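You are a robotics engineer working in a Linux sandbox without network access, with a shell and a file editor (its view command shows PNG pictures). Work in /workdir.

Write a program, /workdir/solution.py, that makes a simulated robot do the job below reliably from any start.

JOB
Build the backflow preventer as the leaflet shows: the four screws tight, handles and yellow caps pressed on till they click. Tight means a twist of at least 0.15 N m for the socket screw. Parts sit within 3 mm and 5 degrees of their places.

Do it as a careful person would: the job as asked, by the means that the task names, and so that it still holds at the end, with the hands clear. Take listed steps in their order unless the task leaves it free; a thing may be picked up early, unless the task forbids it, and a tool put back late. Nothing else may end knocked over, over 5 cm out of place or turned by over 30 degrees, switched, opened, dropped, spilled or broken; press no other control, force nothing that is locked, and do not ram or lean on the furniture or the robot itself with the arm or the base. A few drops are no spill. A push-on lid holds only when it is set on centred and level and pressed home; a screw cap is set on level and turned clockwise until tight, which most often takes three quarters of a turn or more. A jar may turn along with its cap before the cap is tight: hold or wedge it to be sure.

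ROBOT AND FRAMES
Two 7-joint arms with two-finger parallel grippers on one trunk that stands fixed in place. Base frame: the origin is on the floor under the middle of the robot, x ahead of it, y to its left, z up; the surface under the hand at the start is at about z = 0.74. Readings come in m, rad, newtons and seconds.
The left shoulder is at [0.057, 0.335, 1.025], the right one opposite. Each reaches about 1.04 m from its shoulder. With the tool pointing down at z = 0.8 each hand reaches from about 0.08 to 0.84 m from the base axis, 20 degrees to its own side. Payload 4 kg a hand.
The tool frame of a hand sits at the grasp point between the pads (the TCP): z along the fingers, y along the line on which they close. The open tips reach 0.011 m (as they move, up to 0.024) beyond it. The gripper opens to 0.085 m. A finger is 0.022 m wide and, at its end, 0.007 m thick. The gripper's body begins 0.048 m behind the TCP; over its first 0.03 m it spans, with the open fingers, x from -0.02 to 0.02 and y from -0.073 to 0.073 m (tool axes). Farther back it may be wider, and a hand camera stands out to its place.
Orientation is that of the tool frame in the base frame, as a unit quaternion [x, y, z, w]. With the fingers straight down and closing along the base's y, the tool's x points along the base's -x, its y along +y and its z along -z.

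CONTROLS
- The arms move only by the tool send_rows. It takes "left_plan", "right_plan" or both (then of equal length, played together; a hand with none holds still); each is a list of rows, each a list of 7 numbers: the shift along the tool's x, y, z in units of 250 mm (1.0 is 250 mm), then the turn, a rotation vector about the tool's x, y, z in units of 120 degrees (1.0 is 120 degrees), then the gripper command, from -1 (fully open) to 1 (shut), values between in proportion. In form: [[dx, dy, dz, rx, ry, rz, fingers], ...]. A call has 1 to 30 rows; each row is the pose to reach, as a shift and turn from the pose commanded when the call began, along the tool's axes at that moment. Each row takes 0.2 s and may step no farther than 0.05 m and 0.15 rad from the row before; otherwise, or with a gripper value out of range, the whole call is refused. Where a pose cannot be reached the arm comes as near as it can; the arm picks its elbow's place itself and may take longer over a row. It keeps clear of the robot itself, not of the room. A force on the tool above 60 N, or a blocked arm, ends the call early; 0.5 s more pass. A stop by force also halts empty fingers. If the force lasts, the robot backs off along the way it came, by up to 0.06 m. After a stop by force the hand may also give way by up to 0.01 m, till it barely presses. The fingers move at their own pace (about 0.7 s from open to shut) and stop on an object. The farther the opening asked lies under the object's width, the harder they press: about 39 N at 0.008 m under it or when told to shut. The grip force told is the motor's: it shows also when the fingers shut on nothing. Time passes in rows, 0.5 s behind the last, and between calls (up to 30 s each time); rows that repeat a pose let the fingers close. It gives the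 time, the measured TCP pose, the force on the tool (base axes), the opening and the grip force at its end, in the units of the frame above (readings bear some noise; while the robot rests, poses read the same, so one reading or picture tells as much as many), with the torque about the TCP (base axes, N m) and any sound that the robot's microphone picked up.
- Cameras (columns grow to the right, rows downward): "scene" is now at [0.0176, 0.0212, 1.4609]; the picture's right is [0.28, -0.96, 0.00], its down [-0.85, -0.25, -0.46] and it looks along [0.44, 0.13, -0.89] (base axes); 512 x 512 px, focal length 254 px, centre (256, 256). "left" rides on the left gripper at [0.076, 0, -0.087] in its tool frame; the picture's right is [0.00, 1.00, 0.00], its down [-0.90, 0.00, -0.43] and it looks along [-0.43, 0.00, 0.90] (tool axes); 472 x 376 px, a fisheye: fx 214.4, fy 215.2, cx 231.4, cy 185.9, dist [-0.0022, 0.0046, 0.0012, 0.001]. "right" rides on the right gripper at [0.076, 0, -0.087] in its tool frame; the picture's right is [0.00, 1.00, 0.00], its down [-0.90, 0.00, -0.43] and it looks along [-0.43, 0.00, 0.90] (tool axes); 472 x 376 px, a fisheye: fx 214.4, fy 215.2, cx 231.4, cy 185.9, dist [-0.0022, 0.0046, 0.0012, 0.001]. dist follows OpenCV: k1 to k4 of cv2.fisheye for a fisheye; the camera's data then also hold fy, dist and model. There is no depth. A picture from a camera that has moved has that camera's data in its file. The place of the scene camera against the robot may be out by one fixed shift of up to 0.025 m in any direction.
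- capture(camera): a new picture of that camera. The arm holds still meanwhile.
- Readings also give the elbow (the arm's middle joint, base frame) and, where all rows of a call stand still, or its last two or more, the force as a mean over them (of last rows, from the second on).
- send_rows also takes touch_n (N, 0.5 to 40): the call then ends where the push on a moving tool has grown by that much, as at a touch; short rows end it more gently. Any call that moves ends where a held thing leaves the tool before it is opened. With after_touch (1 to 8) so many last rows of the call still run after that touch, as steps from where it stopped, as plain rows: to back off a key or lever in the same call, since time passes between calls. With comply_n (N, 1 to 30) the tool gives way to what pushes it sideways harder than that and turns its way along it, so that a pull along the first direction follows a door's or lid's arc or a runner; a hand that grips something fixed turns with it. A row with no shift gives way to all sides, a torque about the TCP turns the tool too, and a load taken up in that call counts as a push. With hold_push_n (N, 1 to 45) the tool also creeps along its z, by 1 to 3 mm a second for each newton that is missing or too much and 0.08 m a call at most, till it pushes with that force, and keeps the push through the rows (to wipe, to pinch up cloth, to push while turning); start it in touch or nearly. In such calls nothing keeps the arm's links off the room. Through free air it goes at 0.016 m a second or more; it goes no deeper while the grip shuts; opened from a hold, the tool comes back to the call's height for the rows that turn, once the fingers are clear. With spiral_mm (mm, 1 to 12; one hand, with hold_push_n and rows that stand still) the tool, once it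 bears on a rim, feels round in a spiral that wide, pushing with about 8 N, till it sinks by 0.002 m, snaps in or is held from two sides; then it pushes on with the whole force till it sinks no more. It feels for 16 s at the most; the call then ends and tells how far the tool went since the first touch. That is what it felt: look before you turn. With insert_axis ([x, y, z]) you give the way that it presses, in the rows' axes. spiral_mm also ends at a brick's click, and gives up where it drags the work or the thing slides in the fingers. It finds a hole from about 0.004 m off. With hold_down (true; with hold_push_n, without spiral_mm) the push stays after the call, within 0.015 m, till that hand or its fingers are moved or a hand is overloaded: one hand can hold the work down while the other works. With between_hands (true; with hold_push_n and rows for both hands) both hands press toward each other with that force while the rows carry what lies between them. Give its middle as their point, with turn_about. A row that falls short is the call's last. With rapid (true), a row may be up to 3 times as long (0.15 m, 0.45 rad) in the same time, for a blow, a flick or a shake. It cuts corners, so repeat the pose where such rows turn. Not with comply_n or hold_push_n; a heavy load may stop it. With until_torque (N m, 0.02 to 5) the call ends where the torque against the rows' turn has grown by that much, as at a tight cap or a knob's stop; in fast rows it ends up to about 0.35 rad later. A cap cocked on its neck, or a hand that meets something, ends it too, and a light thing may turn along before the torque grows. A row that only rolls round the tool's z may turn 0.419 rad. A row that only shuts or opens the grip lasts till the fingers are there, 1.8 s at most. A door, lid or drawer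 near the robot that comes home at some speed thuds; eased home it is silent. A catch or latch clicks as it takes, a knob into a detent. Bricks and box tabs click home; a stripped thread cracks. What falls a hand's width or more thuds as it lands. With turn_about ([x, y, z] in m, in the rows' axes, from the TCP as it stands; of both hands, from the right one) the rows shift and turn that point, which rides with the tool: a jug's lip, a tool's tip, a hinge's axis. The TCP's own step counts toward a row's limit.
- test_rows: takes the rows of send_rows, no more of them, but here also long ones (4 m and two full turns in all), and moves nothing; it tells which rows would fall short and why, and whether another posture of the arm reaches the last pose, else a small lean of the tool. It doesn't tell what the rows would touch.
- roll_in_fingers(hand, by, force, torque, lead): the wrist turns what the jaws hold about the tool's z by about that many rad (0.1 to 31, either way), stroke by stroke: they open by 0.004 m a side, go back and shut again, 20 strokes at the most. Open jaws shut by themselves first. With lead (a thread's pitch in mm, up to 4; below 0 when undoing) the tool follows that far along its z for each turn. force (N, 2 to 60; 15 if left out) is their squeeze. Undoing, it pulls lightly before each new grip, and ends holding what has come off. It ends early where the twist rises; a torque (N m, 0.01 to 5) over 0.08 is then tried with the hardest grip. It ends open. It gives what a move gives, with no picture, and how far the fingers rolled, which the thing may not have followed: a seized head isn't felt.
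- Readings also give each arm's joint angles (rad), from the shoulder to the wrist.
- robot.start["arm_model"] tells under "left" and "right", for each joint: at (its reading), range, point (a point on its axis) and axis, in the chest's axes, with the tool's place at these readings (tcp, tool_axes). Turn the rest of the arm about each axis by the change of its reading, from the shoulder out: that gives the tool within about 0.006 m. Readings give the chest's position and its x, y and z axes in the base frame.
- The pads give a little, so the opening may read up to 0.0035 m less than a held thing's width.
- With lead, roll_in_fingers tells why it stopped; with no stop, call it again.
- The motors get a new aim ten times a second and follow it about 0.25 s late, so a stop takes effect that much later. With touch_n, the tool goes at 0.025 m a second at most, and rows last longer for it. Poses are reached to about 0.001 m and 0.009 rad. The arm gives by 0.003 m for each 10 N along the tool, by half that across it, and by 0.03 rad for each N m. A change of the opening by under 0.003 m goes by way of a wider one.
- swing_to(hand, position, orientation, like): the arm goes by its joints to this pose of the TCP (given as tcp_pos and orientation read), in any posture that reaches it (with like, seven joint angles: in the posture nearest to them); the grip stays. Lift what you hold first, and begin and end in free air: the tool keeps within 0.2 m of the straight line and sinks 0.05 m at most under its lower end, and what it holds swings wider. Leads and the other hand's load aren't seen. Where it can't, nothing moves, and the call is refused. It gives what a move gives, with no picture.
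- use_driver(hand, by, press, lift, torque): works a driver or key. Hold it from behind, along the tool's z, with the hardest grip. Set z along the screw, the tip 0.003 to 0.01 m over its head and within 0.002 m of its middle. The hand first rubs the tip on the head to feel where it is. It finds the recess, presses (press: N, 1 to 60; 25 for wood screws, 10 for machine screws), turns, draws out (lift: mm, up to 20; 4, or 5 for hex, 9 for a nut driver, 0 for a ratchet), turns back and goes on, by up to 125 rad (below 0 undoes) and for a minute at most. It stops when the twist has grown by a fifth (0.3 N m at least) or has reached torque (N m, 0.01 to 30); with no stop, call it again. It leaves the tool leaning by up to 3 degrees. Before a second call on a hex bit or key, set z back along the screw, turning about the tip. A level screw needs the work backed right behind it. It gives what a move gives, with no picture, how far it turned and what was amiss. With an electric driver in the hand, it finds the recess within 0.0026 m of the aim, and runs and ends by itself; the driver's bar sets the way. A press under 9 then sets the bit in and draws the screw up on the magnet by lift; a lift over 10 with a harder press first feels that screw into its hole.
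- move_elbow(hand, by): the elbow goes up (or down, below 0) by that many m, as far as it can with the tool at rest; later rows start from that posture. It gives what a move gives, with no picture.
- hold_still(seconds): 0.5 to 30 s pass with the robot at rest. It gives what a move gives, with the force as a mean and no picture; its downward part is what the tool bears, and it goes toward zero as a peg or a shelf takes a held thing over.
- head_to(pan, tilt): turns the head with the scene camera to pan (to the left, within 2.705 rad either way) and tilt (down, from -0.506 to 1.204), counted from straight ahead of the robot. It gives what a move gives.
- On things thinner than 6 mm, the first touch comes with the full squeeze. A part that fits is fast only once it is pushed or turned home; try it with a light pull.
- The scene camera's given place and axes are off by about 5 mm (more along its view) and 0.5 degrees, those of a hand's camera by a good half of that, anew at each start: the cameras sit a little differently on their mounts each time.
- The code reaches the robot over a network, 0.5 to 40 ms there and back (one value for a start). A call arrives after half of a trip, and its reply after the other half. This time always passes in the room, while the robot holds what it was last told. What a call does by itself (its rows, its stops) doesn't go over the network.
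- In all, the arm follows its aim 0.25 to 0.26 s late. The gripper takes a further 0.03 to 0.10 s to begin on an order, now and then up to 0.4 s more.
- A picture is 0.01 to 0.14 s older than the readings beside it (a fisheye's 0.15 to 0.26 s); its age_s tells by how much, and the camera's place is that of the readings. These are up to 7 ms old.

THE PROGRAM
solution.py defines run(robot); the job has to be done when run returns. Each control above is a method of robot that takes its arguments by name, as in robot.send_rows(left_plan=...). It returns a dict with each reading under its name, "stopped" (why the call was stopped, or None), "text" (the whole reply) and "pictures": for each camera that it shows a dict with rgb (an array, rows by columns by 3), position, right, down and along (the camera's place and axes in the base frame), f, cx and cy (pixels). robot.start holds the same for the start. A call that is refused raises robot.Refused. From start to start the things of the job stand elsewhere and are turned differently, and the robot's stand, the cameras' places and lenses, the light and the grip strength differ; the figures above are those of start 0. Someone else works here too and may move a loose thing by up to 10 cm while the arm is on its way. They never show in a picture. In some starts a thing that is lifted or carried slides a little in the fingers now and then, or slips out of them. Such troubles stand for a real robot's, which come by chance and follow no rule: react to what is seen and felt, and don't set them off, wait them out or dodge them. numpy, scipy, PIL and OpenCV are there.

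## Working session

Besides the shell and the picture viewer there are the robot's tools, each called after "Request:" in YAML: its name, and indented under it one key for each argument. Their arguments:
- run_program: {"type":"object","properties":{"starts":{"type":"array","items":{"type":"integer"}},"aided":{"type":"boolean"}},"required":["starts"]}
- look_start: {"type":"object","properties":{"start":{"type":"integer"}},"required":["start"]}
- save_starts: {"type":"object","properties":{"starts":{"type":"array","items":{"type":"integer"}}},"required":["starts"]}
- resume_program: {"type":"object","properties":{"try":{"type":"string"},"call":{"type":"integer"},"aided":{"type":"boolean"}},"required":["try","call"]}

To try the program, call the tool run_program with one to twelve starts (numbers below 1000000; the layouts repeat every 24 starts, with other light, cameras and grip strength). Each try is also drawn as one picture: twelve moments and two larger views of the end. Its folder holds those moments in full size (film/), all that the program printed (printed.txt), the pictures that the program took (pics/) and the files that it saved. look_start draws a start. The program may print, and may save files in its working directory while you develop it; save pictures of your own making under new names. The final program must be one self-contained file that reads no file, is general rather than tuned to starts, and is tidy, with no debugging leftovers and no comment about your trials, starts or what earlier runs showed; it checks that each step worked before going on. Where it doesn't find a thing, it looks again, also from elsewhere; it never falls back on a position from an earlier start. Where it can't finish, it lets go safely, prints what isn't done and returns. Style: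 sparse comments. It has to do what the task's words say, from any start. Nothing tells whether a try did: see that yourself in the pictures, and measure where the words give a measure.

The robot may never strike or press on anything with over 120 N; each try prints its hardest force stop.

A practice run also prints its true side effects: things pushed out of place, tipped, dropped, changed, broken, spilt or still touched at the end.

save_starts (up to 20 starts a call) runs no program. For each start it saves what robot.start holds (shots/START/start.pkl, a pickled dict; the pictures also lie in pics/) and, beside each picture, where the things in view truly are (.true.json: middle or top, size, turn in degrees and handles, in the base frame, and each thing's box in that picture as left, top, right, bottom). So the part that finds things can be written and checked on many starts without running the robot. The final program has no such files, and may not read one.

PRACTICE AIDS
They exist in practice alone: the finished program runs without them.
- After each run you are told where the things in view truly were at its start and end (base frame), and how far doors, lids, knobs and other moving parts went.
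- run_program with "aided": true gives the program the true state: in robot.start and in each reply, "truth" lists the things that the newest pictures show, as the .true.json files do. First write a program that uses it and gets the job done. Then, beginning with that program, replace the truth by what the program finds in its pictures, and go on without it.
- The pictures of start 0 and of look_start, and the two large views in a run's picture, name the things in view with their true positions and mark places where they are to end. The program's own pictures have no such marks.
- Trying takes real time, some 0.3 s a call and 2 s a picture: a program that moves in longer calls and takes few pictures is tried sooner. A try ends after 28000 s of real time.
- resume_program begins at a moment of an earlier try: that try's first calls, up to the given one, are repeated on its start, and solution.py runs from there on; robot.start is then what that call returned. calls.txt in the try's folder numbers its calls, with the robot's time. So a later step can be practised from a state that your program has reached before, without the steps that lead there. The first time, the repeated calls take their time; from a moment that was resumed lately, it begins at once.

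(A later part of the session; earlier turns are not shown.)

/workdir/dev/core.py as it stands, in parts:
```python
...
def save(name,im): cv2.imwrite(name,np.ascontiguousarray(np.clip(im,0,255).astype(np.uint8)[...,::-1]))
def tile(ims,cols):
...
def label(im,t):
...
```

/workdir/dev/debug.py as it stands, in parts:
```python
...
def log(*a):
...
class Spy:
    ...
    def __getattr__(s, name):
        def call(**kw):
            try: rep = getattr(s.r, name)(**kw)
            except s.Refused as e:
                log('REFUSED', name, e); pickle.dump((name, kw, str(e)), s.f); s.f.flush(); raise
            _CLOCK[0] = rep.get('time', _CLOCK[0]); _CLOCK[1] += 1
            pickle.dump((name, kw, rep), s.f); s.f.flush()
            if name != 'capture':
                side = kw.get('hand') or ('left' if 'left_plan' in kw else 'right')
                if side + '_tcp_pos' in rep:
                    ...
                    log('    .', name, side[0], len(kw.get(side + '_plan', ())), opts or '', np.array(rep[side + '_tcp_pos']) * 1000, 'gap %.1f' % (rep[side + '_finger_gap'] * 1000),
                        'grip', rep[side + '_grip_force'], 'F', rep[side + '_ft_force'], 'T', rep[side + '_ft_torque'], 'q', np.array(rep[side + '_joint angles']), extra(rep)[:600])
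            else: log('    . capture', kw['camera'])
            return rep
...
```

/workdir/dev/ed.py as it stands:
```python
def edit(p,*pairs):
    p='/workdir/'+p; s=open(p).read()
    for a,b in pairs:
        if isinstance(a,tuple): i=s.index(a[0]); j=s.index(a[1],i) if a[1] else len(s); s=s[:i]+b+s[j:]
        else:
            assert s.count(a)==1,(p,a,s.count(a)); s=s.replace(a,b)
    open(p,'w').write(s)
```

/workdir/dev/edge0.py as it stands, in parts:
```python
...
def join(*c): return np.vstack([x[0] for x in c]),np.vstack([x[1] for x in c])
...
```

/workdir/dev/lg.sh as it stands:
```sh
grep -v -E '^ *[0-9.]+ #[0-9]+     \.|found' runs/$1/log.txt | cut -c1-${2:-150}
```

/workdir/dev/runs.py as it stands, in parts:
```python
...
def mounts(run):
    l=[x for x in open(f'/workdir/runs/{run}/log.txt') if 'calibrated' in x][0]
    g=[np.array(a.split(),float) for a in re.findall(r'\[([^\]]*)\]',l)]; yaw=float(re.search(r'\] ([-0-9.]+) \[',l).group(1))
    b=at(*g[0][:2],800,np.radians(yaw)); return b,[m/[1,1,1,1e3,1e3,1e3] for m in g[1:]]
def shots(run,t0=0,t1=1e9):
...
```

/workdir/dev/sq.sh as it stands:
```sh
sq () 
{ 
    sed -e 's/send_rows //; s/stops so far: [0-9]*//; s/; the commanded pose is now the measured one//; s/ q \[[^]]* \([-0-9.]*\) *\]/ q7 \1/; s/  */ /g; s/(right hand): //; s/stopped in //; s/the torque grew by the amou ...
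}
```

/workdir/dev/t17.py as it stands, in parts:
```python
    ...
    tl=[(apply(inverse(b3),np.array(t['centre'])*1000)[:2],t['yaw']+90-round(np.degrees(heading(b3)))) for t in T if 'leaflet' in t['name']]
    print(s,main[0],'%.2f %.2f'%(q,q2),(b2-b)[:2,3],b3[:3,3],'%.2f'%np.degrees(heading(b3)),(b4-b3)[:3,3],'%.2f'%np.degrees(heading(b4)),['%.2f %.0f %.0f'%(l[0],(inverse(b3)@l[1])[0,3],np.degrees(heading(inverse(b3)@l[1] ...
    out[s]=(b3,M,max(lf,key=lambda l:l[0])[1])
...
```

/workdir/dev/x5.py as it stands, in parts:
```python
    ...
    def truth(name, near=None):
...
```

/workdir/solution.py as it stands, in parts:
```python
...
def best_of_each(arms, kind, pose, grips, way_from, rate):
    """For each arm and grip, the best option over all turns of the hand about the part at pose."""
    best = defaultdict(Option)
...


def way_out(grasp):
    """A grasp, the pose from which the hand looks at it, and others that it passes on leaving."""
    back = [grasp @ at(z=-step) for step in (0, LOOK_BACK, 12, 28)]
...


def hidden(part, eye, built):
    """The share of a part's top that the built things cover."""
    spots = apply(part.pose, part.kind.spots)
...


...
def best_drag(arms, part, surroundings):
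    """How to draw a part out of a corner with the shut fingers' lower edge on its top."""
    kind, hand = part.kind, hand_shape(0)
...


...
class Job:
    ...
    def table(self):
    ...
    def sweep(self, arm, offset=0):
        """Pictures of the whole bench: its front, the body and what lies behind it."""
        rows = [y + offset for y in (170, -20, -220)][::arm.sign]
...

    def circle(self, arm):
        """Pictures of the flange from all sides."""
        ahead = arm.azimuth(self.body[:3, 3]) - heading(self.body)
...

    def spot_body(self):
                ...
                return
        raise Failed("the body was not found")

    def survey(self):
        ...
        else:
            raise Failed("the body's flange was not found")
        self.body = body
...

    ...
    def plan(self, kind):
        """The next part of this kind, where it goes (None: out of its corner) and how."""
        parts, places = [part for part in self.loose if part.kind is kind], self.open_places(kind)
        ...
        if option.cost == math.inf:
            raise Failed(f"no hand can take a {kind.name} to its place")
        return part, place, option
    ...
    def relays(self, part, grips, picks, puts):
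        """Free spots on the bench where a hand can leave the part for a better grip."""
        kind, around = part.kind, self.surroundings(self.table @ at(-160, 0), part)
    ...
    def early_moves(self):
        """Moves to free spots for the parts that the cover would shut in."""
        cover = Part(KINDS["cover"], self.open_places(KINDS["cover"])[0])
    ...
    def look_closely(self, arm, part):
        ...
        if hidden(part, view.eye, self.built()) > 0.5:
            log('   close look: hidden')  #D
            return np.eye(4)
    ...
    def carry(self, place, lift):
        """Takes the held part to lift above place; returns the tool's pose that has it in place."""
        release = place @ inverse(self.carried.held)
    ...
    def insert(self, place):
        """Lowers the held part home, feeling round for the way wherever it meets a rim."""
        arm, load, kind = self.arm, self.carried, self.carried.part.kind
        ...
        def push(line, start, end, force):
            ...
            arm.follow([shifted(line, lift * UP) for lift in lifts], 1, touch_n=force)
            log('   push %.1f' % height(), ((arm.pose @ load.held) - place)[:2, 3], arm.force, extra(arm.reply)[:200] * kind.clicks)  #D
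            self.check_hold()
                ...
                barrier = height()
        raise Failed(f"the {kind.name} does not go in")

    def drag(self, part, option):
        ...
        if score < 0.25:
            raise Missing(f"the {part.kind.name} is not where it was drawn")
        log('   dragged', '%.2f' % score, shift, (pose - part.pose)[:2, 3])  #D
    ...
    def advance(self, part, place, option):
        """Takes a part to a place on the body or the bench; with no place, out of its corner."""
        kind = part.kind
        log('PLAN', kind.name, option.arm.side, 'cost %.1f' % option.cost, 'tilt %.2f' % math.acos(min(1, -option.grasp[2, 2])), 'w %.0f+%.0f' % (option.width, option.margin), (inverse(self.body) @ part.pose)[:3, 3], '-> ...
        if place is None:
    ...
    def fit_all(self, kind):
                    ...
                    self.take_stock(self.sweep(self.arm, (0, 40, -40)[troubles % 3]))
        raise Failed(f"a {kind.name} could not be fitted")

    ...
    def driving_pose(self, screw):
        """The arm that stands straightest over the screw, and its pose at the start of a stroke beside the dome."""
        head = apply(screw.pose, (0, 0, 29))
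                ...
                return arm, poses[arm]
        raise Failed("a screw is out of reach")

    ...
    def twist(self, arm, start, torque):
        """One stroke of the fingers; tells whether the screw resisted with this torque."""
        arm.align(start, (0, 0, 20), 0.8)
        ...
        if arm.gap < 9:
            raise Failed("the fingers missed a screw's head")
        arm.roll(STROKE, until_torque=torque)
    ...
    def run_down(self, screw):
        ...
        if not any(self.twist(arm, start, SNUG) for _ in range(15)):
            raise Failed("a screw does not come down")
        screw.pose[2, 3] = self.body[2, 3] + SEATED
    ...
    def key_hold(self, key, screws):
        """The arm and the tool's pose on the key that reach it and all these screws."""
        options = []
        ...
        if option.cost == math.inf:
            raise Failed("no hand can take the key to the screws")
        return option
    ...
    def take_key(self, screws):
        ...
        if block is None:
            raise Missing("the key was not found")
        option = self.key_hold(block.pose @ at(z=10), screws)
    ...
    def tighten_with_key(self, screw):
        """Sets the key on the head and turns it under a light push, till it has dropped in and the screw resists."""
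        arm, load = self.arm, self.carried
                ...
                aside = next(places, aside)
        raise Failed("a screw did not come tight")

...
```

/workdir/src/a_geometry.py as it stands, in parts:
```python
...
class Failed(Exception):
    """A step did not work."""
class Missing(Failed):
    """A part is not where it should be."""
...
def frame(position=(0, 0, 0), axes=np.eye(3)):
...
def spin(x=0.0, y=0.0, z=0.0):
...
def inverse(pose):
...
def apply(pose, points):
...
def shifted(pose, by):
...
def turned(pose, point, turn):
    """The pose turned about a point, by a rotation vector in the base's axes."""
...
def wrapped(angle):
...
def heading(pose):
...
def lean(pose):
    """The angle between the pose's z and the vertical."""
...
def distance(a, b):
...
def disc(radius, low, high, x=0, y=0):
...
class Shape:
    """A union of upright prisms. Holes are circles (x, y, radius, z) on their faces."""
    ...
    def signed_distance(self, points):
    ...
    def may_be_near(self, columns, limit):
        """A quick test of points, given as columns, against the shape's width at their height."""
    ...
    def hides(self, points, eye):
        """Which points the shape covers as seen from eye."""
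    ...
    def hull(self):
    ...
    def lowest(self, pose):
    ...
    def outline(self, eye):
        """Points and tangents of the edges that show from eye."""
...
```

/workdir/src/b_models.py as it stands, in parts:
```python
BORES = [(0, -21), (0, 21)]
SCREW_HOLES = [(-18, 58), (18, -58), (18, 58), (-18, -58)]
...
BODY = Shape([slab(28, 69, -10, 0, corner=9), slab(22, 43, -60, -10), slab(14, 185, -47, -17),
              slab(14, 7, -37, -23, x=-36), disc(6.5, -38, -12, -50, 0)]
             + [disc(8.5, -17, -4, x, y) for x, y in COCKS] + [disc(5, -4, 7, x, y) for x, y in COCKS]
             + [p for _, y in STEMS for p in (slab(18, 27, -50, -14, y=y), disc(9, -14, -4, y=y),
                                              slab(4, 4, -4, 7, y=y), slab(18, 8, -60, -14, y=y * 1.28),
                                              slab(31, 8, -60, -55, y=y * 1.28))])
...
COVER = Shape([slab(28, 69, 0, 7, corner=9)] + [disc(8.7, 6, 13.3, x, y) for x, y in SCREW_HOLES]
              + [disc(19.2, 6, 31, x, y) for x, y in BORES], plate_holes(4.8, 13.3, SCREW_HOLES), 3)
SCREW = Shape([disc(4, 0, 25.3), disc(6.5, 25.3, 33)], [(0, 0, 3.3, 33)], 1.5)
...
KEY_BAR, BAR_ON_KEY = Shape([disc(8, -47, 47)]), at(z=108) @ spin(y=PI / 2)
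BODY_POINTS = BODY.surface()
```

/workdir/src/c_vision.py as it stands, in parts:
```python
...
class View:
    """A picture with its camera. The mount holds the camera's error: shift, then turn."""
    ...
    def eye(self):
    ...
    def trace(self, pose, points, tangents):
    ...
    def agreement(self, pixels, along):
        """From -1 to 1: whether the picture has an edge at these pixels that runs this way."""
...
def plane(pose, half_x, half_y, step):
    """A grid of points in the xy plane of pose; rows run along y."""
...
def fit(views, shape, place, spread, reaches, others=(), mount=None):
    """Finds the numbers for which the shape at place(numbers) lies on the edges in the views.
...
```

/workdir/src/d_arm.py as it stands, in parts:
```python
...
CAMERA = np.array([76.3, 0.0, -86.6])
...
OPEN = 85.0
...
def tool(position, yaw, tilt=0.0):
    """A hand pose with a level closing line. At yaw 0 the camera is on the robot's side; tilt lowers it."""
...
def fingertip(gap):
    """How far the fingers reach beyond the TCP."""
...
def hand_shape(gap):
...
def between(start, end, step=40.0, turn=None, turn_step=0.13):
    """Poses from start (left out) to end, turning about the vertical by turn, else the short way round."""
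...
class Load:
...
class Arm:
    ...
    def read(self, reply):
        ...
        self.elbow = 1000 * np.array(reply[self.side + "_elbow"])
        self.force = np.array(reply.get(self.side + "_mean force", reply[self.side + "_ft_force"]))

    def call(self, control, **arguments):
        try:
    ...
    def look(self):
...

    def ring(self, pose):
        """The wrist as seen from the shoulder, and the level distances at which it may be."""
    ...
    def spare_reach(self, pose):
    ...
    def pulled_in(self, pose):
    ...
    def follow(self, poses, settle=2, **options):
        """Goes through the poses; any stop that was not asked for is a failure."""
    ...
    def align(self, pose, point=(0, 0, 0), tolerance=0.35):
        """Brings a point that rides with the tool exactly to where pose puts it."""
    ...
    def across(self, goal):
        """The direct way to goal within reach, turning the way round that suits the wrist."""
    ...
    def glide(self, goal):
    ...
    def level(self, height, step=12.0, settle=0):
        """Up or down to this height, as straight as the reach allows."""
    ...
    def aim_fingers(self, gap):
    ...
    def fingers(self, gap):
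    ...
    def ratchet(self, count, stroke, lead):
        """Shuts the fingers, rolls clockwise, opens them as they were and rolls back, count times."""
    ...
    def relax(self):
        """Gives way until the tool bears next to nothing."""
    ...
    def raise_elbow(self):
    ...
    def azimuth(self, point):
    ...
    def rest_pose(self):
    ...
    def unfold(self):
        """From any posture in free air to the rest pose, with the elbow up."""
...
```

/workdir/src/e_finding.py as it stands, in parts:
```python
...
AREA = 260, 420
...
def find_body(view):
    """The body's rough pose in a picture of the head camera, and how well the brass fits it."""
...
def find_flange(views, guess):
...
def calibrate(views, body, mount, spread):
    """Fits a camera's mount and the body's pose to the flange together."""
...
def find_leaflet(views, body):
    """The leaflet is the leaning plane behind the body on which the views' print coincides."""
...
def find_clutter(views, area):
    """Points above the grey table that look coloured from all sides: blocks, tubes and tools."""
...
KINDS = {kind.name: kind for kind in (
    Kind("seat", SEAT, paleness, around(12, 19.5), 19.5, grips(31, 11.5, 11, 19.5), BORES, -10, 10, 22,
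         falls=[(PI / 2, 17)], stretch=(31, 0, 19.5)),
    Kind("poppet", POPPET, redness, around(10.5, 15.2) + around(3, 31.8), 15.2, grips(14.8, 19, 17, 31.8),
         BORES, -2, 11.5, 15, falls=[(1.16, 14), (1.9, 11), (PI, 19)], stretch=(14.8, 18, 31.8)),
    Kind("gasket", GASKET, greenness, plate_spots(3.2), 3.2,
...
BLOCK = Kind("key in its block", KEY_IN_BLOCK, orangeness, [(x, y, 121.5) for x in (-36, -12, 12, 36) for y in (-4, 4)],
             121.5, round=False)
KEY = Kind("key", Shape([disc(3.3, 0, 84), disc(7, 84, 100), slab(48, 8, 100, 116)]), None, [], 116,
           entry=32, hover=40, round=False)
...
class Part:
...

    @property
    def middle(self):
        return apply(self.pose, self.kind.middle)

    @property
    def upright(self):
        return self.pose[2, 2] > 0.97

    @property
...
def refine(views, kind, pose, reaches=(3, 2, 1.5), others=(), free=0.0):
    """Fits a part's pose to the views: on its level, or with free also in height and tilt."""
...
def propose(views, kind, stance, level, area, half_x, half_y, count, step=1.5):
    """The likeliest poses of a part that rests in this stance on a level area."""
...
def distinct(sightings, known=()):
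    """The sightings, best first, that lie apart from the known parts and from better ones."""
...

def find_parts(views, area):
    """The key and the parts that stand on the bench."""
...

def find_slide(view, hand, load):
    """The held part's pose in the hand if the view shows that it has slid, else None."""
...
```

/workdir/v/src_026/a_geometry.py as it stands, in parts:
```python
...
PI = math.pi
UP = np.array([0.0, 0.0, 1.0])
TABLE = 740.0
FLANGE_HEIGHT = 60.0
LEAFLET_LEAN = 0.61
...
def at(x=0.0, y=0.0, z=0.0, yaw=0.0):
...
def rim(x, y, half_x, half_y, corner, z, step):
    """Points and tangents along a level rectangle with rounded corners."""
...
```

View /workdir/v/a.png

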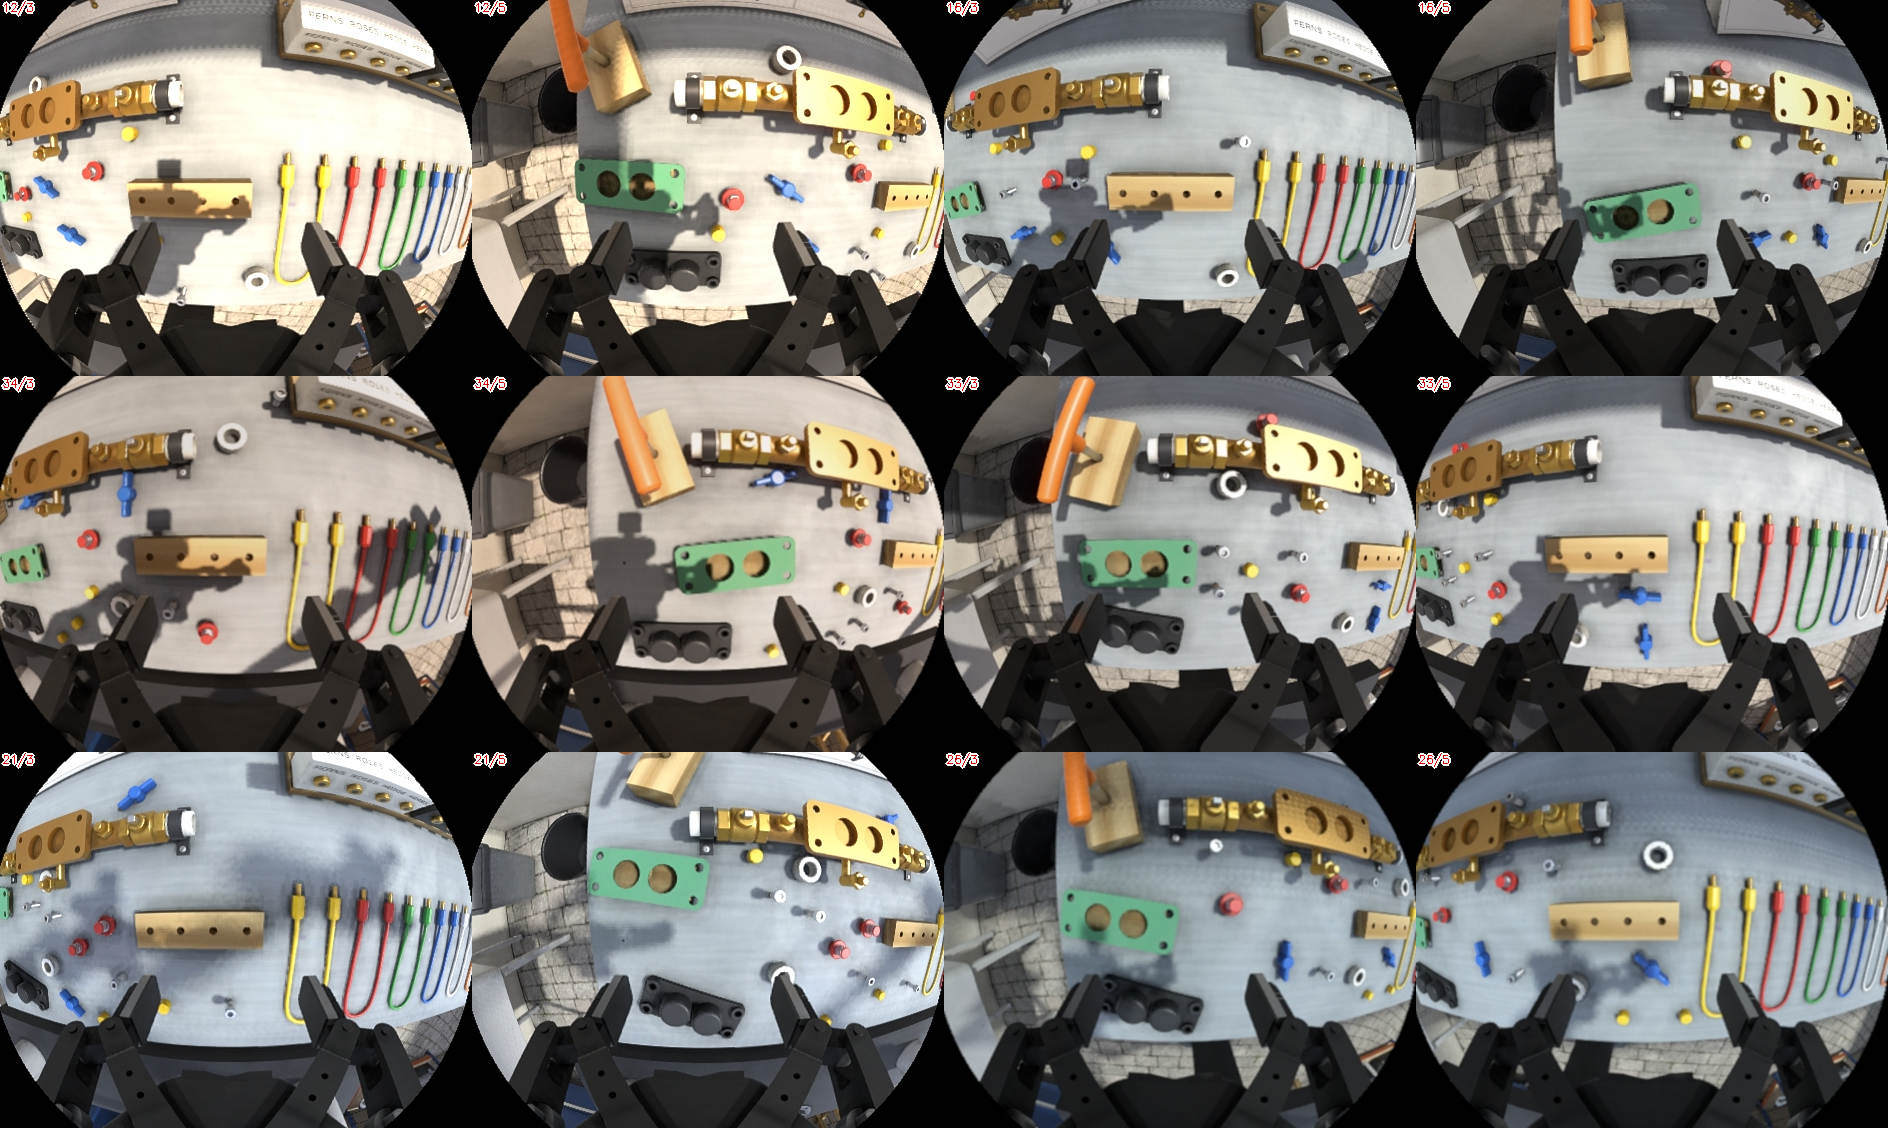

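```bash
cd /workdir && . dev/sq.sh; bash dev/lg.sh 026_start15 170 | awk '/PLAN handle/{c++} c>=1' | grep -v inspect | sq | awk '/PLAN/{n=0} /push/{n++; if(n>5) next} {print}' | head -75
```

```text
1329.9 #643 PLAN handle left cost 0.5 tilt 0.00 w 18+14 [-253.69 -222.21 -60. ] -> [ 0. 130. -3.]
1336.3 #647 close look 0.61 [-0.52 -0.59] -0.7
1341.1 #651 in hand handle perp 0.2 [ 0.83 -0.82] 1.4 deg score 0.46 0.47 gap 17.4
1350.1 #656 in hand handle perp 0.2 [-2.61 4.02] -3.2 deg score 0.48 0.52 gap 17.4
1353.0 #658 push 10.4 [0.45 0.29] [-0.5 -1. 0.2] row 5 (left hand): the force on the tool changed by as much as was asked; the commanded pose now lies on 
1354.6 #659 push 7.7 [-0.25 -0.01] [-0.2 -1.1 0. ] 
1357.1 #660 push 0.4 [-0.28 -0.37] [-4.9 2.2 11.4] heard: snap
1366.0 #669 PLAN handle left cost 1.5 tilt 0.15 w 18+14 [-166.8 -255.65 -60. ] -> [ 0. -130. -3.]
1373.1 #673 close look 0.69 [-0.04 -0.12] -0.1
1378.6 #678 in hand handle perp -0.1 [-0.76 0.89] 0.7 deg score 0.60 0.60 gap 17.6
1386.5 #683 in hand handle perp 0.2 [-1.19 1.95] -0.8 deg score 0.54 0.54 gap 17.6
1389.1 #685 push 34.5 [0.49 0.6 ] [0.9 0. 2.3] row 3 (left hand): the force on the tool changed by as much as was asked; the commanded pose now lies on the
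1390.6 #686 push 34.0 [-0.47 -0.93] [ 1.2 -0.5 2.5] 
1392.2 #687 push 33.7 [ 1.03 -0.33] [1.2 0.6 5.3] 
1394.0 #688 push 33.8 [0.46 1.89] [0.3 0.3 0.4] row 5 (left hand): the force on the tool changed by as much as was asked; the commanded pose now lies on the
1395.6 #689 push 34.1 [-0.2 1.17] [0.4 0.5 1.5] 
1429.1 #710 TROUBLE the handle does not go in
1435.4 #714 in hand handle perp -0.1 [-0.66 0.76] 1.5 deg score 0.61 0.62 gap 17.6
1445.2 #719 PLAN handle left cost 1.5 tilt 0.15 w 18+14 [-166.84 -255.78 -60. ] -> [ 0. -130. -3.]
1449.4 #722 close look 0.67 [0.02 1.2 ] -0.2
1456.5 #729 in hand handle perp -0.3 [-0.64 0.47] 0.6 deg score 0.61 0.62 gap 17.6
1464.1 #734 in hand handle perp -0.4 [-1.06 0.83] -1.5 deg score 0.56 0.56 gap 17.6
1466.7 #736 push 34.9 [1.64 1.08] [0.6 0.9 1.8] row 3 (left hand): the force on the tool changed by as much as was asked; the commanded pose now lies on the
1468.4 #737 push 35.5 [-0.96 0.04] [ 0.8 -0.4 1.2] row 5 (left hand): the force on the tool changed by as much as was asked; the commanded pose now lies o
1470.1 #738 push 34.9 [2.26 0.07] [0.1 0.1 0.7] row 5 (left hand): the force on the tool changed by as much as was asked; the commanded pose now lies on the
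1471.7 #739 push 34.5 [1.64 0.6 ] [ 0.9 -0.1 2.4] 
1473.4 #740 push 34.9 [0.12 0.44] [ 0.1 0.5 -0.4] row 5 (left hand): the force on the tool changed by as much as was asked; the commanded pose now lies on 
1509.5 #762 TROUBLE the handle does not go in
1515.9 #766 in hand handle perp -0.2 [-1.08 1.11] 0.8 deg score 0.61 0.62 gap 17.6
1525.8 #771 PLAN handle left cost 1.5 tilt 0.15 w 18+14 [-166.82 -254.58 -60. ] -> [ 0. -130. -3.]
1530.0 #774 close look 0.68 [-1.88 0.77] 0.2
1534.7 #778 in hand handle perp 0.1 [-0.47 0.91] 0.8 deg score 0.66 0.65 gap 17.6
1542.6 #783 in hand handle perp 0.1 [-0.61 0.96] -2.8 deg score 0.62 0.62 gap 17.6
1545.2 #785 push 35.1 [-0.07 -0.22] [ 1. -0.2 1.2] row 3 (left hand): the force on the tool changed by as much as was asked; the commanded pose now lies o
1546.7 #786 push 34.0 [ 0.17 -0.34] [0.2 0. 1.8] 
1548.3 #787 push 33.7 [0.17 0.32] [0.3 0.1 3.6] 
1550.9 #788 push 33.7 [ 0.91 -0.48] [0.2 0.7 2.3] row 10 (left hand): the force on the tool changed by as much as was asked; the commanded pose now lies on 
1552.4 #789 push 34.6 [-0.47 2.74] [-0.6 0.4 1.1] row 5 (left hand): the force on the tool changed by as much as was asked; the commanded pose now lies o
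1586.6 #811 TROUBLE the handle does not go in
1592.9 #815 in hand handle perp 0.1 [-0.72 1.12] 1.6 deg score 0.63 0.63 gap 17.6
1606.2 #824 PLAN handle left cost 1.5 tilt 0.15 w 18+14 [-168.71 -253.82 -60. ] -> [ 0. -130. -3.]
1610.5 #827 close look 0.67 [-0.39 -2.87] -0.4
1617.0 #833 in hand handle perp -0.1 [-0.9 1.07] 1.0 deg score 0.65 0.65 gap 17.7
1625.0 #838 in hand handle perp -0.2 [-3.12 4.02] -1.3 deg score 0.61 0.57 gap 17.7
1627.7 #840 push 35.5 [ 0.77 -0.64] [ 0. -0.4 2. ] row 4 (left hand): the force on the tool changed by as much as was asked; the commanded pose now lies o
1629.3 #841 push 35.1 [-0.58 0.33] [ 0.1 -0.6 3.3] 
1631.1 #842 push 35.2 [-0.04 0.17] [-0.3 0.4 2.1] row 5 (left hand): the force on the tool changed by as much as was asked; the commanded pose now lies o
1632.6 #843 push 34.8 [ 0.16 -0.15] [-0.7 0. 3.4] 
1634.2 #844 push 35.1 [0.01 0.67] [-0.3 -0.9 5.3] 
1670.3 #866 TROUBLE the handle does not go in
1670.3 #866 GAVE UP the handle does not go in
1676.8 #870 in hand handle perp 0.5 [-2.33 4.1 ] 1.9 deg score 0.64 0.58 gap 17.7
1686.8 #875 PLAN cap left cost 0.2 tilt 0.00 w 16+14 [-196.01 -177.17 -60. ] -> [-50. -0. -3.]
1695.3 #878 close look 0.79 [-0.25 -0.47] -0.0
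1700.9 #883 in hand cap perp 0.3 [ 3.82 -4.88] -5.7 deg score 0.47 0.56 gap 15.6
1709.4 #888 in hand cap perp 0.2 [-0.23 0.66] 0.9 deg score 0.33 0.33 gap 15.6
1712.2 #890 push 7.6 [0.94 0.18] [0.7 0.2 0.2] 
1714.8 #891 push 1.1 [ 0.67 -0.46] [-1.1 2. 9.3] 
1716.3 #892 push 0.3 [ 0.75 -0.1 ] [ 0.9 -0.6 0.5] heard: snap | row 5 (left hand): the force on the tool changed by as much as was asked; the commanded po
1717.3 #893 push 0.3 [ 0.75 -0.04] [0.1 0.6 0. ] row 3 (left hand): the force on the tool changed by as much as was asked; the commanded pose now lies on th
1718.4 #894 push 0.4 [ 0.75 -0.04] [-0.2 -0.4 0.2] row 2 (left hand): the force on the tool changed by as much as was asked; the commanded pose now lies on
1743.9 #916 TROUBLE the cap does not go in
1751.3 #920 in hand cap perp 0.5 [-1.37 2.75] 2.8 deg score 0.57 0.59 gap 15.6
1761.3 #925 PLAN cap left cost 0.3 tilt 0.00 w 16+14 [-135.19 -28.62 -60. ] -> [ 0. -90. -3.]
1770.6 #928 close look 0.71 [ 0.57 -0.42] -0.0
1774.9 #931 in hand cap perp -0.8 [ 1.87 -4.03] -3.9 deg score 0.45 0.57 gap 15.4
1783.1 #936 in hand cap perp -0.9 [ 1.78 -4.04] -4.5 deg score 0.41 0.52 gap 15.4
1785.7 #938 push 25.5 [0.84 0.7 ] [ 0.2 -0.8 1.4] row 4 (left hand): the force on the tool changed by as much as was asked; the commanded pose now lies on 
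1787.3 #939 push 25.0 [-1.16 0.31] [-0.1 0.4 3.9] 
1788.9 #940 push 25.4 [ 0.04 -0.45] [-0.3 0.3 1.1] row 5 (left hand): the force on the tool changed by as much as was asked; the commanded pose now lies o
1790.7 #941 push 25.3 [0.38 0.9 ] [ 1.1 -0.4 -0.2] row 5 (left hand): the force on the tool changed by as much as was asked; the commanded pose now lies on 
1792.3 #942 push 25.2 [-0.56 0.24] [ 0.6 -0.1 3. ] 
1825.7 #963 TROUBLE the cap does not go in
1832.2 #967 in hand cap perp -0.7 [-0.13 -0.99] -3.6 deg score 0.59 0.62 gap 15.4
1842.0 #972 PLAN cap left cost 0.3 tilt 0.00 w 16+14 [-196.26 -177.64 -60. ] -> [ 0. -90. -3.]
```

```bash
cd /workdir && . dev/sq.sh; bash dev/lg.sh 026_start15 170 | awk '/KEY/{c++} c>=1' | awk '/PLAN handle/{exit} {print}' | sq | (head -14; echo ...; tail -8)
```

```text
1103.4 #523 KEY left cost 0.0 tilt 0.00
1110.8 #528 close look 0.78 [ 0.29 -0.01] 0.0
1110.8 #529 bar [-0.01 -0.11 0.07] [581.54 199.85 750. ]
1115.7 #533 in hand key [-0.81 1.39] 0.7 deg
1124.6 #538 in hand key [-0.78 1.51] -0.4 deg
1131.6 #541 key [ 0.38 -0.04 -1.09] [-0.85 0.58 -4.1 ] [-0.7 -3. 2.1] False 1.28 0.9
1141.0 #545 key [-0. 0.12 7.9 ] [-0. -0.8 4.5] [-0.1 -2.6 -5.9] False 1.28 0.77
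1150.1 #549 key [ 0.8 -1.47 10.1 ] [-1.81 1.79 8.11] [-0.6 -2.2 0.3] False 1.27 0.84
1157.0 #553 key [ 1.26 -0.48 7.1 ] [-0.31 0.59 6.5 ] [ 0.2 -0.9 1.8] True 0.38 0.02
1158.4 #555 key tight (-11.0, 0.808)
1163.1 #559 in hand key [-4.39 8.38] -5.6 deg
1169.0 #562 key [ 0.27 -0.1 10.8 ] [-1.75 -0.02 7.81] [ 1.2 3.4 -2.9] False 1.27 0.81
1177.8 #566 key [ 0.02 -0.57 7.8 ] [-1.1 0.67 5.4 ] [ 0. -1.3 2.9] False 1.28 0.8
1186.5 #570 key [ 1.14 -0.53 9.5 ] [-1.26 2.28 6.91] [0.7 2.3 0.1] False 1.28 0.83
...
```

```bash
cd /workdir && ls runs/026_start15/film | tail -4; cat > dev/u8.py <<'E'
from runs import *
b,V=shots('026_start15',1380,1470)
save('v/a.png',tile([label(v.rgb,'%.0f'%v.t) for v in V[:3]],3))
E
export OMP_NUM_THREADS=1 OPENBLAS_NUM_THREADS=1; timeout 550 python3 dev/u8.py
```

```text
08_1141s.png
09_1332s.png
10_1641s.png
11_2011s.png
```

View /workdir/v/a.png

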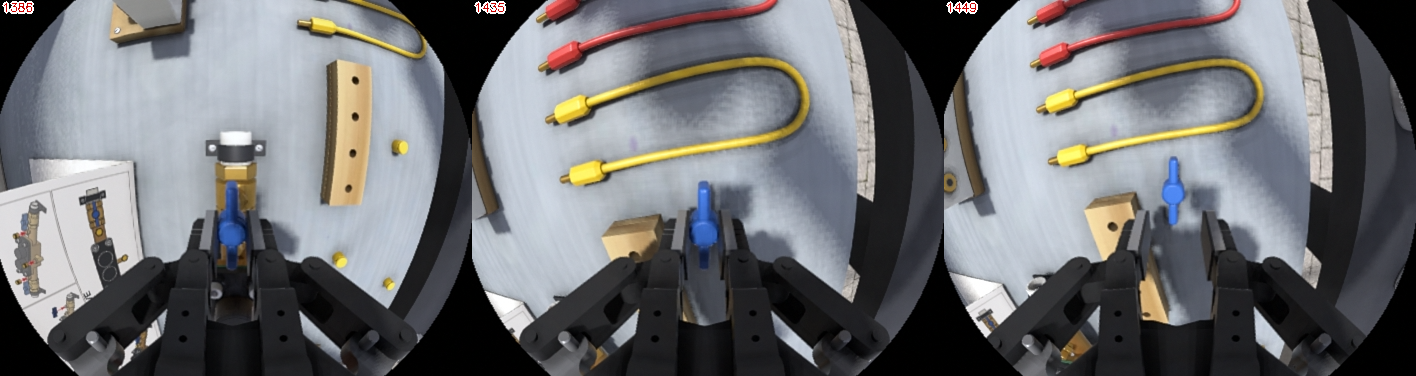

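```bash
cd /workdir && . dev/sq.sh; bash dev/lg.sh 026_start15 170 | awk '$1>1186 && $1<1330' | sq | cut -c1-120| (grep -v push; true) | head -20
```

```text
1186.5 #570 key [ 1.14 -0.53 9.5 ] [-1.26 2.28 6.91] [0.7 2.3 0.1] False 1.28 0.83
1193.4 #574 key [-0.28 0.56 7.9 ] [0.56 0.06 6.2 ] [ 0.8 -0.6 2.1] True 0.40 0.03
1194.8 #576 key tight (-18.0, 0.808)
1199.6 #580 in hand key [-5.49 6.16] -12.0 deg
1203.4 #583 key [ 0.36 -0.84 6.2 ] [ 0.19 -0.33 6.1 ] [-0.1 0.5 1. ] True 0.20 0.0
1204.7 #585 key tight (64.0, 0.808)
1209.4 #589 in hand key [-6.15 7.97] -6.3 deg
1215.4 #592 key [ 1.53 0.52 10.6 ] [-0.09 -2.1 10.5 ] [-1. -1.1 4.4] False 1.31 -0.02
1224.5 #596 key [ 2.7 -1.71 10.11] [-1.11 -0.64 9.8 ] [-0.2 -0.2 5. ] False 1.30 0.01
1233.3 #600 key [ 2.19 -0.32 9.9 ] [ 2.25 -0.44 9.91] [-1.2 0.5 4.7] False 1.30 0.01
1242.1 #604 key [ 2.82 -1.66 9.91] [ 1.44 -0.57 9.6 ] [0.1 0.5 3.5] False 1.31 0.02
1250.9 #608 key [ 2.11 -0.99 9.51] [1.87 0. 9.51] [0.7 1.2 4.4] False 1.30 -0.05
1259.8 #612 key [-0.92 0.38 8.4 ] [-1.75 2.36 6.31] [ 0.1 -0.5 -0.3] False 1.31 0.0
1270.6 #616 key [0.1 0.51 4.8 ] [-0.2 0.46 4.4 ] [1.1 0.4 3.5] False 1.30 0.28
1280.2 #620 key [-0.84 -0.46 5.3 ] [0.26 0.48 4.5 ] [-1.3 1.3 3.3] False 1.30 0.27
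1289.0 #624 key [ 0. -1.03 5.6 ] [ 0.76 -0.62 4.8 ] [-0.4 2.2 0.3] False 1.30 0.3
1297.8 #628 key [ 1.43 -0.22 6.6 ] [0.97 0.02 4.6 ] [-3.4 0.1 -0.6] False 1.30 0.3
1307.1 #632 key [ 1.79 -0.52 4.6 ] [ 1.55 -2.51 3.8 ] [-2.6 -4.1 3.1] False 1.27 1.01
1317.0 #636 key [0.74 2.07 8.7 ] [ 1.85 -0.82 5.9 ] [-0.2 -2.2 -0.8] False 1.27 0.88
1327.2 #640 key [1.15 0.42 8.3 ] [-0.5 0.27 5.2 ] [-1.3 -1.5 0. ] True 1.26 0.56
```

```bash
cd /workdir && . dev/sq.sh; awk '$1>1326 && $1<1331' runs/026_start15/log.txt | sq | cut -c1-200; awk '$1>1386 && $1<1390' runs/026_start15/log.txt | sq
```

```text
1327.2 #640 . l 16 {'ut': 0.27} [527.1 -67.6 943.8] gap 25.3 grip 22.9 F [-1.3, -1.5, 0.0] T [-0.06, -0.01, 0.56] q7 0.42 row 16 (left hand): TQ
1327.2 #640 key [1.15 0.42 8.3 ] [-0.5 0.27 5.2 ] [-1.3 -1.5 0. ] True 1.26 0.56
1328.5 #641 . l 4 [527.1 -67.5 943.9] gap 22.2 grip 23.0 F [-1.3, -1.5, -7.2] T [-0.03, 0.02, 0.52] q7 0.34 
1328.5 #642 . capture left
1328.5 #642 key tight (-165.0, 0.808)
1329.9 #643 . l 4 [530.8 -65.9 991.5] gap 0.0 grip 19.1 F [0.3, 0.3, -1.1] T [0.03, 0.04, -0.01] q7 0.37 row 4 (left hand): the held thing left the tool
1329.9 #643 GAVE UP the left arm was stopped: row 4 (left hand): the held thing left the tool
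1329.9 #643 PLAN handle left cost 0.5 tilt 0.00 w 18+14 [-253.69 -222.21 -60. ] -> [ 0. 130. -3.]
1386.5 #682 . l 8 [ 547.3 -138. 859.4] gap 17.6 grip 22.9 F [0.8, 2.0, 12.6] T [0.7, -0.07, -0.08] q7 0.75 
1386.5 #683 . capture left
1386.5 #683 in hand handle perp 0.2 [-1.19 1.95] -0.8 deg score 0.54 0.54 gap 17.6
1387.8 #684 . l 5 {'touch_n': 5} [ 548. -137.9 859.2] gap 17.6 grip 23.1 F [-0.6, 0.3, 2.3] T [0.09, -0.03, 0.05] q7 0.74 row 3 (left hand): the force on the tool changed
1389.1 #685 . l 5 {'touch_n': 4} [ 545.4 -136.4 860.7] gap 17.6 grip 22.5 F [0.9, 0.0, 2.3] T [0.16, 0.02, -0.03] q7 0.76 row 3 (left hand): the force on the tool changed
1389.1 #685 push 34.5 [0.49 0.6 ] [0.9 0. 2.3] row 3 (left hand): the force on the tool changed by as much as was asked; the commanded pose now lies on the row's line, as
```

View /workdir/runs/026_start15/film/10_1641s.png

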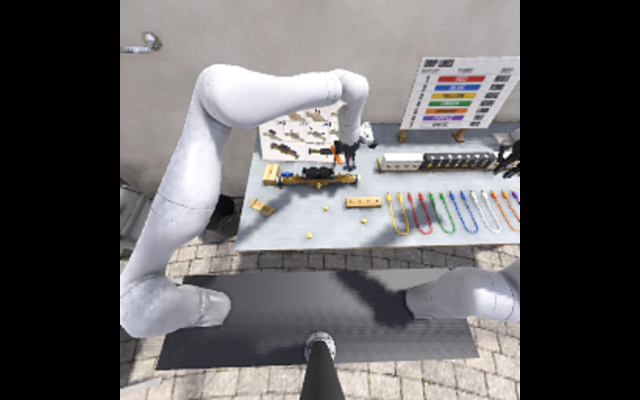

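```bash
cd /workdir && cat > src/f_planning.py <<'E'


# ---------------------------------------------------------------- planning

LOOK_BACK = 50.0


class Surroundings:
    """What to keep clear of near a place: the table, known things, clutter, and the unseen room above clutter."""

    def __init__(self, table, clouds, centre):
        clouds = [cloud[np.linalg.norm(cloud[:, :2] - centre[:2], axis=1) < 220] for cloud in clouds]
        self.table, self.cloud = table, np.vstack(clouds).T.astype(np.float32, order="C")
        self.group = np.repeat(range(len(clouds)), [len(cloud) for cloud in clouds])

    def clearances(self, shape, pose, limit=7.0):
        back = inverse(pose).astype(np.float32)
        local = back[:3, :3] @ self.cloud + back[:3, 3:]
        near = np.flatnonzero(shape.may_be_near(local, limit))
        gaps = shape.signed_distance(local[:, near].T)
        return [gaps[self.group[near] == group].min(initial=limit) for group in range(3)]

    def cost(self, shape, poses):
        worst = 0
        for pose in poses:
            known, clutter, unseen = self.clearances(shape, pose)
            if known < 0.5 or shape.lowest(pose) < self.table + 0.6:
                return math.inf
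            worst = max(worst, (7 - known) ** 2 / 8 + 2 / known - 2 / 7 + min((7 - clutter) ** 2 / 12, 15)
                        + min((7 - unseen) / 4, 3))
        return worst


@dataclass
class Option:
    cost: float = math.inf
    arm: Arm = None
    grasp: np.ndarray = None
    width: float = 0.0
    margin: float = 0.0
    leave: np.ndarray = None
    release: np.ndarray = None


def cheapest(options):
    return min(options, key=lambda option: option.cost, default=Option())


def posture_cost(arm, poses):
    reach = min(map(arm.spare_reach, poses))
    turn = min(map(arm.spare_turn, poses)) if reach > 0 else 0
    if turn < 0.55:
        return math.inf
    twist = abs(wrapped(heading(poses[0]) - arm.azimuth(poses[0][:3, 3]) - PI))
    return 4 * max(1.1 - turn, 0) + max(20 - reach, 0) / 10 + 0.3 * twist + 5 * max(lean(poses[0]) - 0.75, 0)


def best_of_each(arms, kind, pose, grips, way_from, rate):
    """For each arm and grip, the best option over all turns of the hand about the part at pose."""
    best = defaultdict(Option)
    turns = [pose @ at(yaw=yaw) for yaw in (np.arange(24) * PI / 12 if kind.round else (PI / 2, -PI / 2))]
    for grip, turn in product(grips, turns):
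        grasp = turn @ grip.pose
        if grasp[2, 2] > -0.35 or abs(grasp[2, 1]) > (0.15 if kind.round else 0.5):
            continue
        way = way_from(grasp)
        costs = {arm: posture_cost(arm, way[:2]) for arm in arms}
        if any(cost < best[arm, grip].cost for arm, cost in costs.items()):
            option = rate(way, grip.width)
            for arm, cost in costs.items():
                best[arm, grip] = cheapest([best[arm, grip], replace(option, cost=option.cost + cost, arm=arm)])
    return best


def way_out(grasp):
    """A grasp, the pose from which the hand looks at it, and others that it passes on leaving."""
    back = [grasp @ at(z=-step) for step in (0, LOOK_BACK, 12, 28)]
    return back + [shifted(back[1], height * UP) for height in (30, 60)]


def hidden(part, eye, built):
    """The share of a part's top that the built things cover."""
    spots = apply(part.pose, part.kind.spots)
    return np.any([shape.hides(apply(inverse(pose), spots), apply(inverse(pose), eye)) for shape, pose in built],
                  0).mean()


def grasps(arms, part, built, surroundings, grips, margins=(14,)):
    large = [(shape, pose) for shape, pose in built if shape in (BODY, COVER)]

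    def leaving(way):
        return min(0.3 * surroundings.cost(part.kind.shape, [pose @ inverse(way[0]) @ part.pose for pose in way[1:]]), 20)

    def rate(way, width):
        cost, margin = min((surroundings.cost(hand_shape(width + m), way) + (14 - m) / 3, m) for m in margins)
        if cost == math.inf:
            return Option()
        unseen, carrying = 8 * hidden(part, apply(way[1], CAMERA), large), leaving(way)
        if carrying > 1:
            upward = [shifted(way[0], height * UP) for height in (0, 60, 12, 28, 90)]
            if leaving(upward) < carrying - 0.5:
                way, carrying = upward, leaving(upward)
        cost = max(cost, surroundings.cost(hand_shape(width), way if cost or carrying else way[:1]))
        return Option(cost + unseen + carrying, None, way[0], width, margin, way[1])

    return best_of_each(arms, part.kind, part.pose, grips, way_out, rate)


def way_down(kind, release):
    return [shifted(release, lift * UP) for lift in (0, kind.hover + 8, 70)]


def releases(arms, kind, place, surroundings, grips):
    return best_of_each(arms, kind, place, grips, lambda pose: way_down(kind, pose),
                        lambda way, width: Option(surroundings.cost(hand_shape(width + 7), way), grasp=way[0]))


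def combine(picks, puts, current, care=1.0):
    return cheapest(replace(pick, release=puts[arm, grip].grasp,
                            cost=pick.cost + puts[arm, grip].cost + care * grip.cost + (arm is not current))
                    for (arm, grip), pick in picks.items())


def best_view(arms, part, turn, built, surroundings, current):
    """A pose from which the hand's camera sees the part closely, turned so far from the easiest way."""
    options = []
    for arm, tilt, back in product(arms, (0, -0.3, 0.3, -0.6), (55, 90, 140)):
        pose = tool(part.top, arm.azimuth(part.top) + PI + turn, tilt) @ at(z=-back)
        cost = posture_cost(arm, [pose]) + back / 25 + 3 * abs(tilt) + 8 * (arm is not current)
        if cost < cheapest(options).cost:
            cost += surroundings.cost(hand_shape(OPEN), [shifted(pose, lift * UP) for lift in (-10, 0, 40)])
            options.append(Option(cost + 5 * hidden(part, apply(pose, CAMERA), built), arm, pose))
    return cheapest(options)


def best_drag(arms, part, surroundings):
    """How to draw a part out of a corner with the shut fingers' lower edge on its top."""
    kind, hand = part.kind, hand_shape(0)
    middle = -11 if kind.name == "seat" and part.upright else 0
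    ways = []
    for angle in np.arange(24) * PI / 12:
        shift = 45 * np.array([math.cos(angle), math.sin(angle), 0])
        if all(surroundings.clearances(kind.shape, shifted(part.pose, s * shift))[0] > 0.5 for s in (0.15, 0.3, 0.6)):
            room = min(surroundings.clearances(kind.shape, shifted(part.pose, shift), 40))
            ways.append(((40 - room) / 4, shift))
    options, ways = [], sorted(ways, key=lambda way: way[0])[:3]
    for tilt, yaw, beyond, aside in product((-0.5, -0.8, -1.0, -1.15), np.arange(36) * PI / 18, (1.5, -1),
                                            (0, -4, 4, -6.5, 6.5)):
        press = at(*part.top, yaw) @ tool((-middle - beyond, aside, 0), 0, tilt) @ at(11, 0, -fingertip(0))
        cost = surroundings.cost(hand, way_out(press)) + 3 * abs(tilt) + abs(aside) / 6 + (beyond < 0)
        for arm, (cramped, shift) in product(arms, ways if cost < math.inf else ()):
            way = [shifted(press, s * shift) for s in (0, 0.3, 0.6, 1)]
            total = cost + cramped + posture_cost(arm, way + way_out(press)[1:2]) + surroundings.cost(hand, way[1:]) / 2
            options.append(Option(total, arm, press, release=way[-1]))
    return cheapest(options)
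E
python3 - <<'E'
import sys; sys.path.insert(0,'dev')
from ed import edit
edit('src/e_finding.py',
('''    @property
    def upright(self):
        return self.pose[2, 2] > 0.97
''','''    @property
    def top(self):
        return np.array([*self.middle[:2], self.points[:, 2].max()])

    @property
    def upright(self):
        return self.pose[2, 2] > 0.97 or not self.kind.stretch
'''),
(('def find_parts(views, area):','def find_slide'),'''def find_standing(views, kinds, area):
    """The parts of these kinds that stand on the bench, best first."""
    found = [refine(views, kind, pose) for kind in kinds
             for pose in propose(views, kind, *kind.stances[0], area, *AREA, 3 * len(kind.places) + 2)]
    globals()['FOUND'] = [(p.score, p) for p in found]  #D
    return sorted((part for part in found if part.score > 0.28), key=lambda part: -part.score)


def find_fallen(views, kind, areas, count, others):
    """Sightings of a part in any stance on any of the areas (pose and half sizes), best first."""
    found = []
    for (area, *size), stance in product(areas, kind.stances):
        raised = area[2, 3] > TABLE + 20
        poses = propose(views, kind, *stance, area, *size, count)
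        found += [refine(views, kind, pose, (4, 3, 2, 1.5), others, 1.0 if raised else 0.15) for pose in poses]
    return sorted((part for part in found if part.score > 0.12), key=lambda part: -part.rank)


'''))
edit('src/d_arm.py',
('''        self.force = np.array(reply.get(self.side + "_mean force", reply[self.side + "_ft_force"]))
''','''        self.force = np.array(reply.get(self.side + "_mean force", reply[self.side + "_ft_force"]))
        self.torque = np.array(reply[self.side + "_ft_torque"])
'''),
('''    def ring(self, pose):''','''    def contact(self):
        """Points just outside the hand where it bears on something, as the force and torque tell."""
        force = np.linalg.norm(self.force)
        steps = np.arange(-300, 100, 2)[:, None] * self.force / force
        line = self.pose[:3, 3] + 1000 * np.cross(self.force, self.torque) / force ** 2 + steps
        gaps = hand_shape(round(self.gap)).signed_distance(apply(inverse(self.pose), line))
        first = np.argmax(gaps <= max(gaps.min(), 0) + 0.5)
        return line[max(first - 4, 0):first + 1]

    def ring(self, pose):'''))
E
cat > src/g_job.py <<'E'


# ---------------------------------------------------------------- the bench

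CRUISE = 150.0


class Bench:
    """What is known of the things on the bench, and what to do next with them."""

    def __init__(self, arms, body, leaflet):
        self.arms, self.body, self.table = arms, body, body @ at(z=-FLANGE_HEIGHT)
        self.area = self.table @ at(-90, -70)
        self.leaflet = plane(leaflet @ spin(y=LEAFLET_LEAN - PI / 2) @ at(165, 0), 165, 300, 7).reshape(-1, 3)
        self.loose, self.fitted = [], []
        self.clutter = self.unseen = np.zeros((0, 3))

    def built(self):
        return [(BODY, self.body)] + [(part.kind.shape, part.pose) for part in self.fitted]

    def stock(self, kind):
        return [part for part in self.loose if part.kind is kind]

    def open_places(self, kind):
        places = [self.body @ at(x, y, kind.home) for x, y in kind.places]
        return [place for place in places
                if not any(part.kind is kind and distance(part.pose, place) < 12 for part in self.fitted)]

    def needed(self, kind):
        return len(self.open_places(kind)) if kind.places else 1

    def known(self, without=None):
        return np.vstack([apply(self.body, BODY_POINTS)]
                         + [part.points for part in self.loose + self.fitted if part is not without])

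    def surroundings(self, centre, without=None):
        clouds = np.vstack([self.known(without), self.leaflet]), self.clutter, self.unseen
        return Surroundings(self.table[2, 3], clouds, centre[:3, 3])

    def take_stock(self, views, kinds):
        """Finds the standing parts of these kinds; where too few show, those known before are kept."""
        for view, (shape, pose) in product(views, self.built()):
            view.block(shape, pose)
        found = find_standing(views, [kind for kind in kinds if self.needed(kind)], self.area)
        parts, self.loose = distinct([p for p in self.loose if p.kind not in kinds] + found + self.loose), []
        for part in parts:
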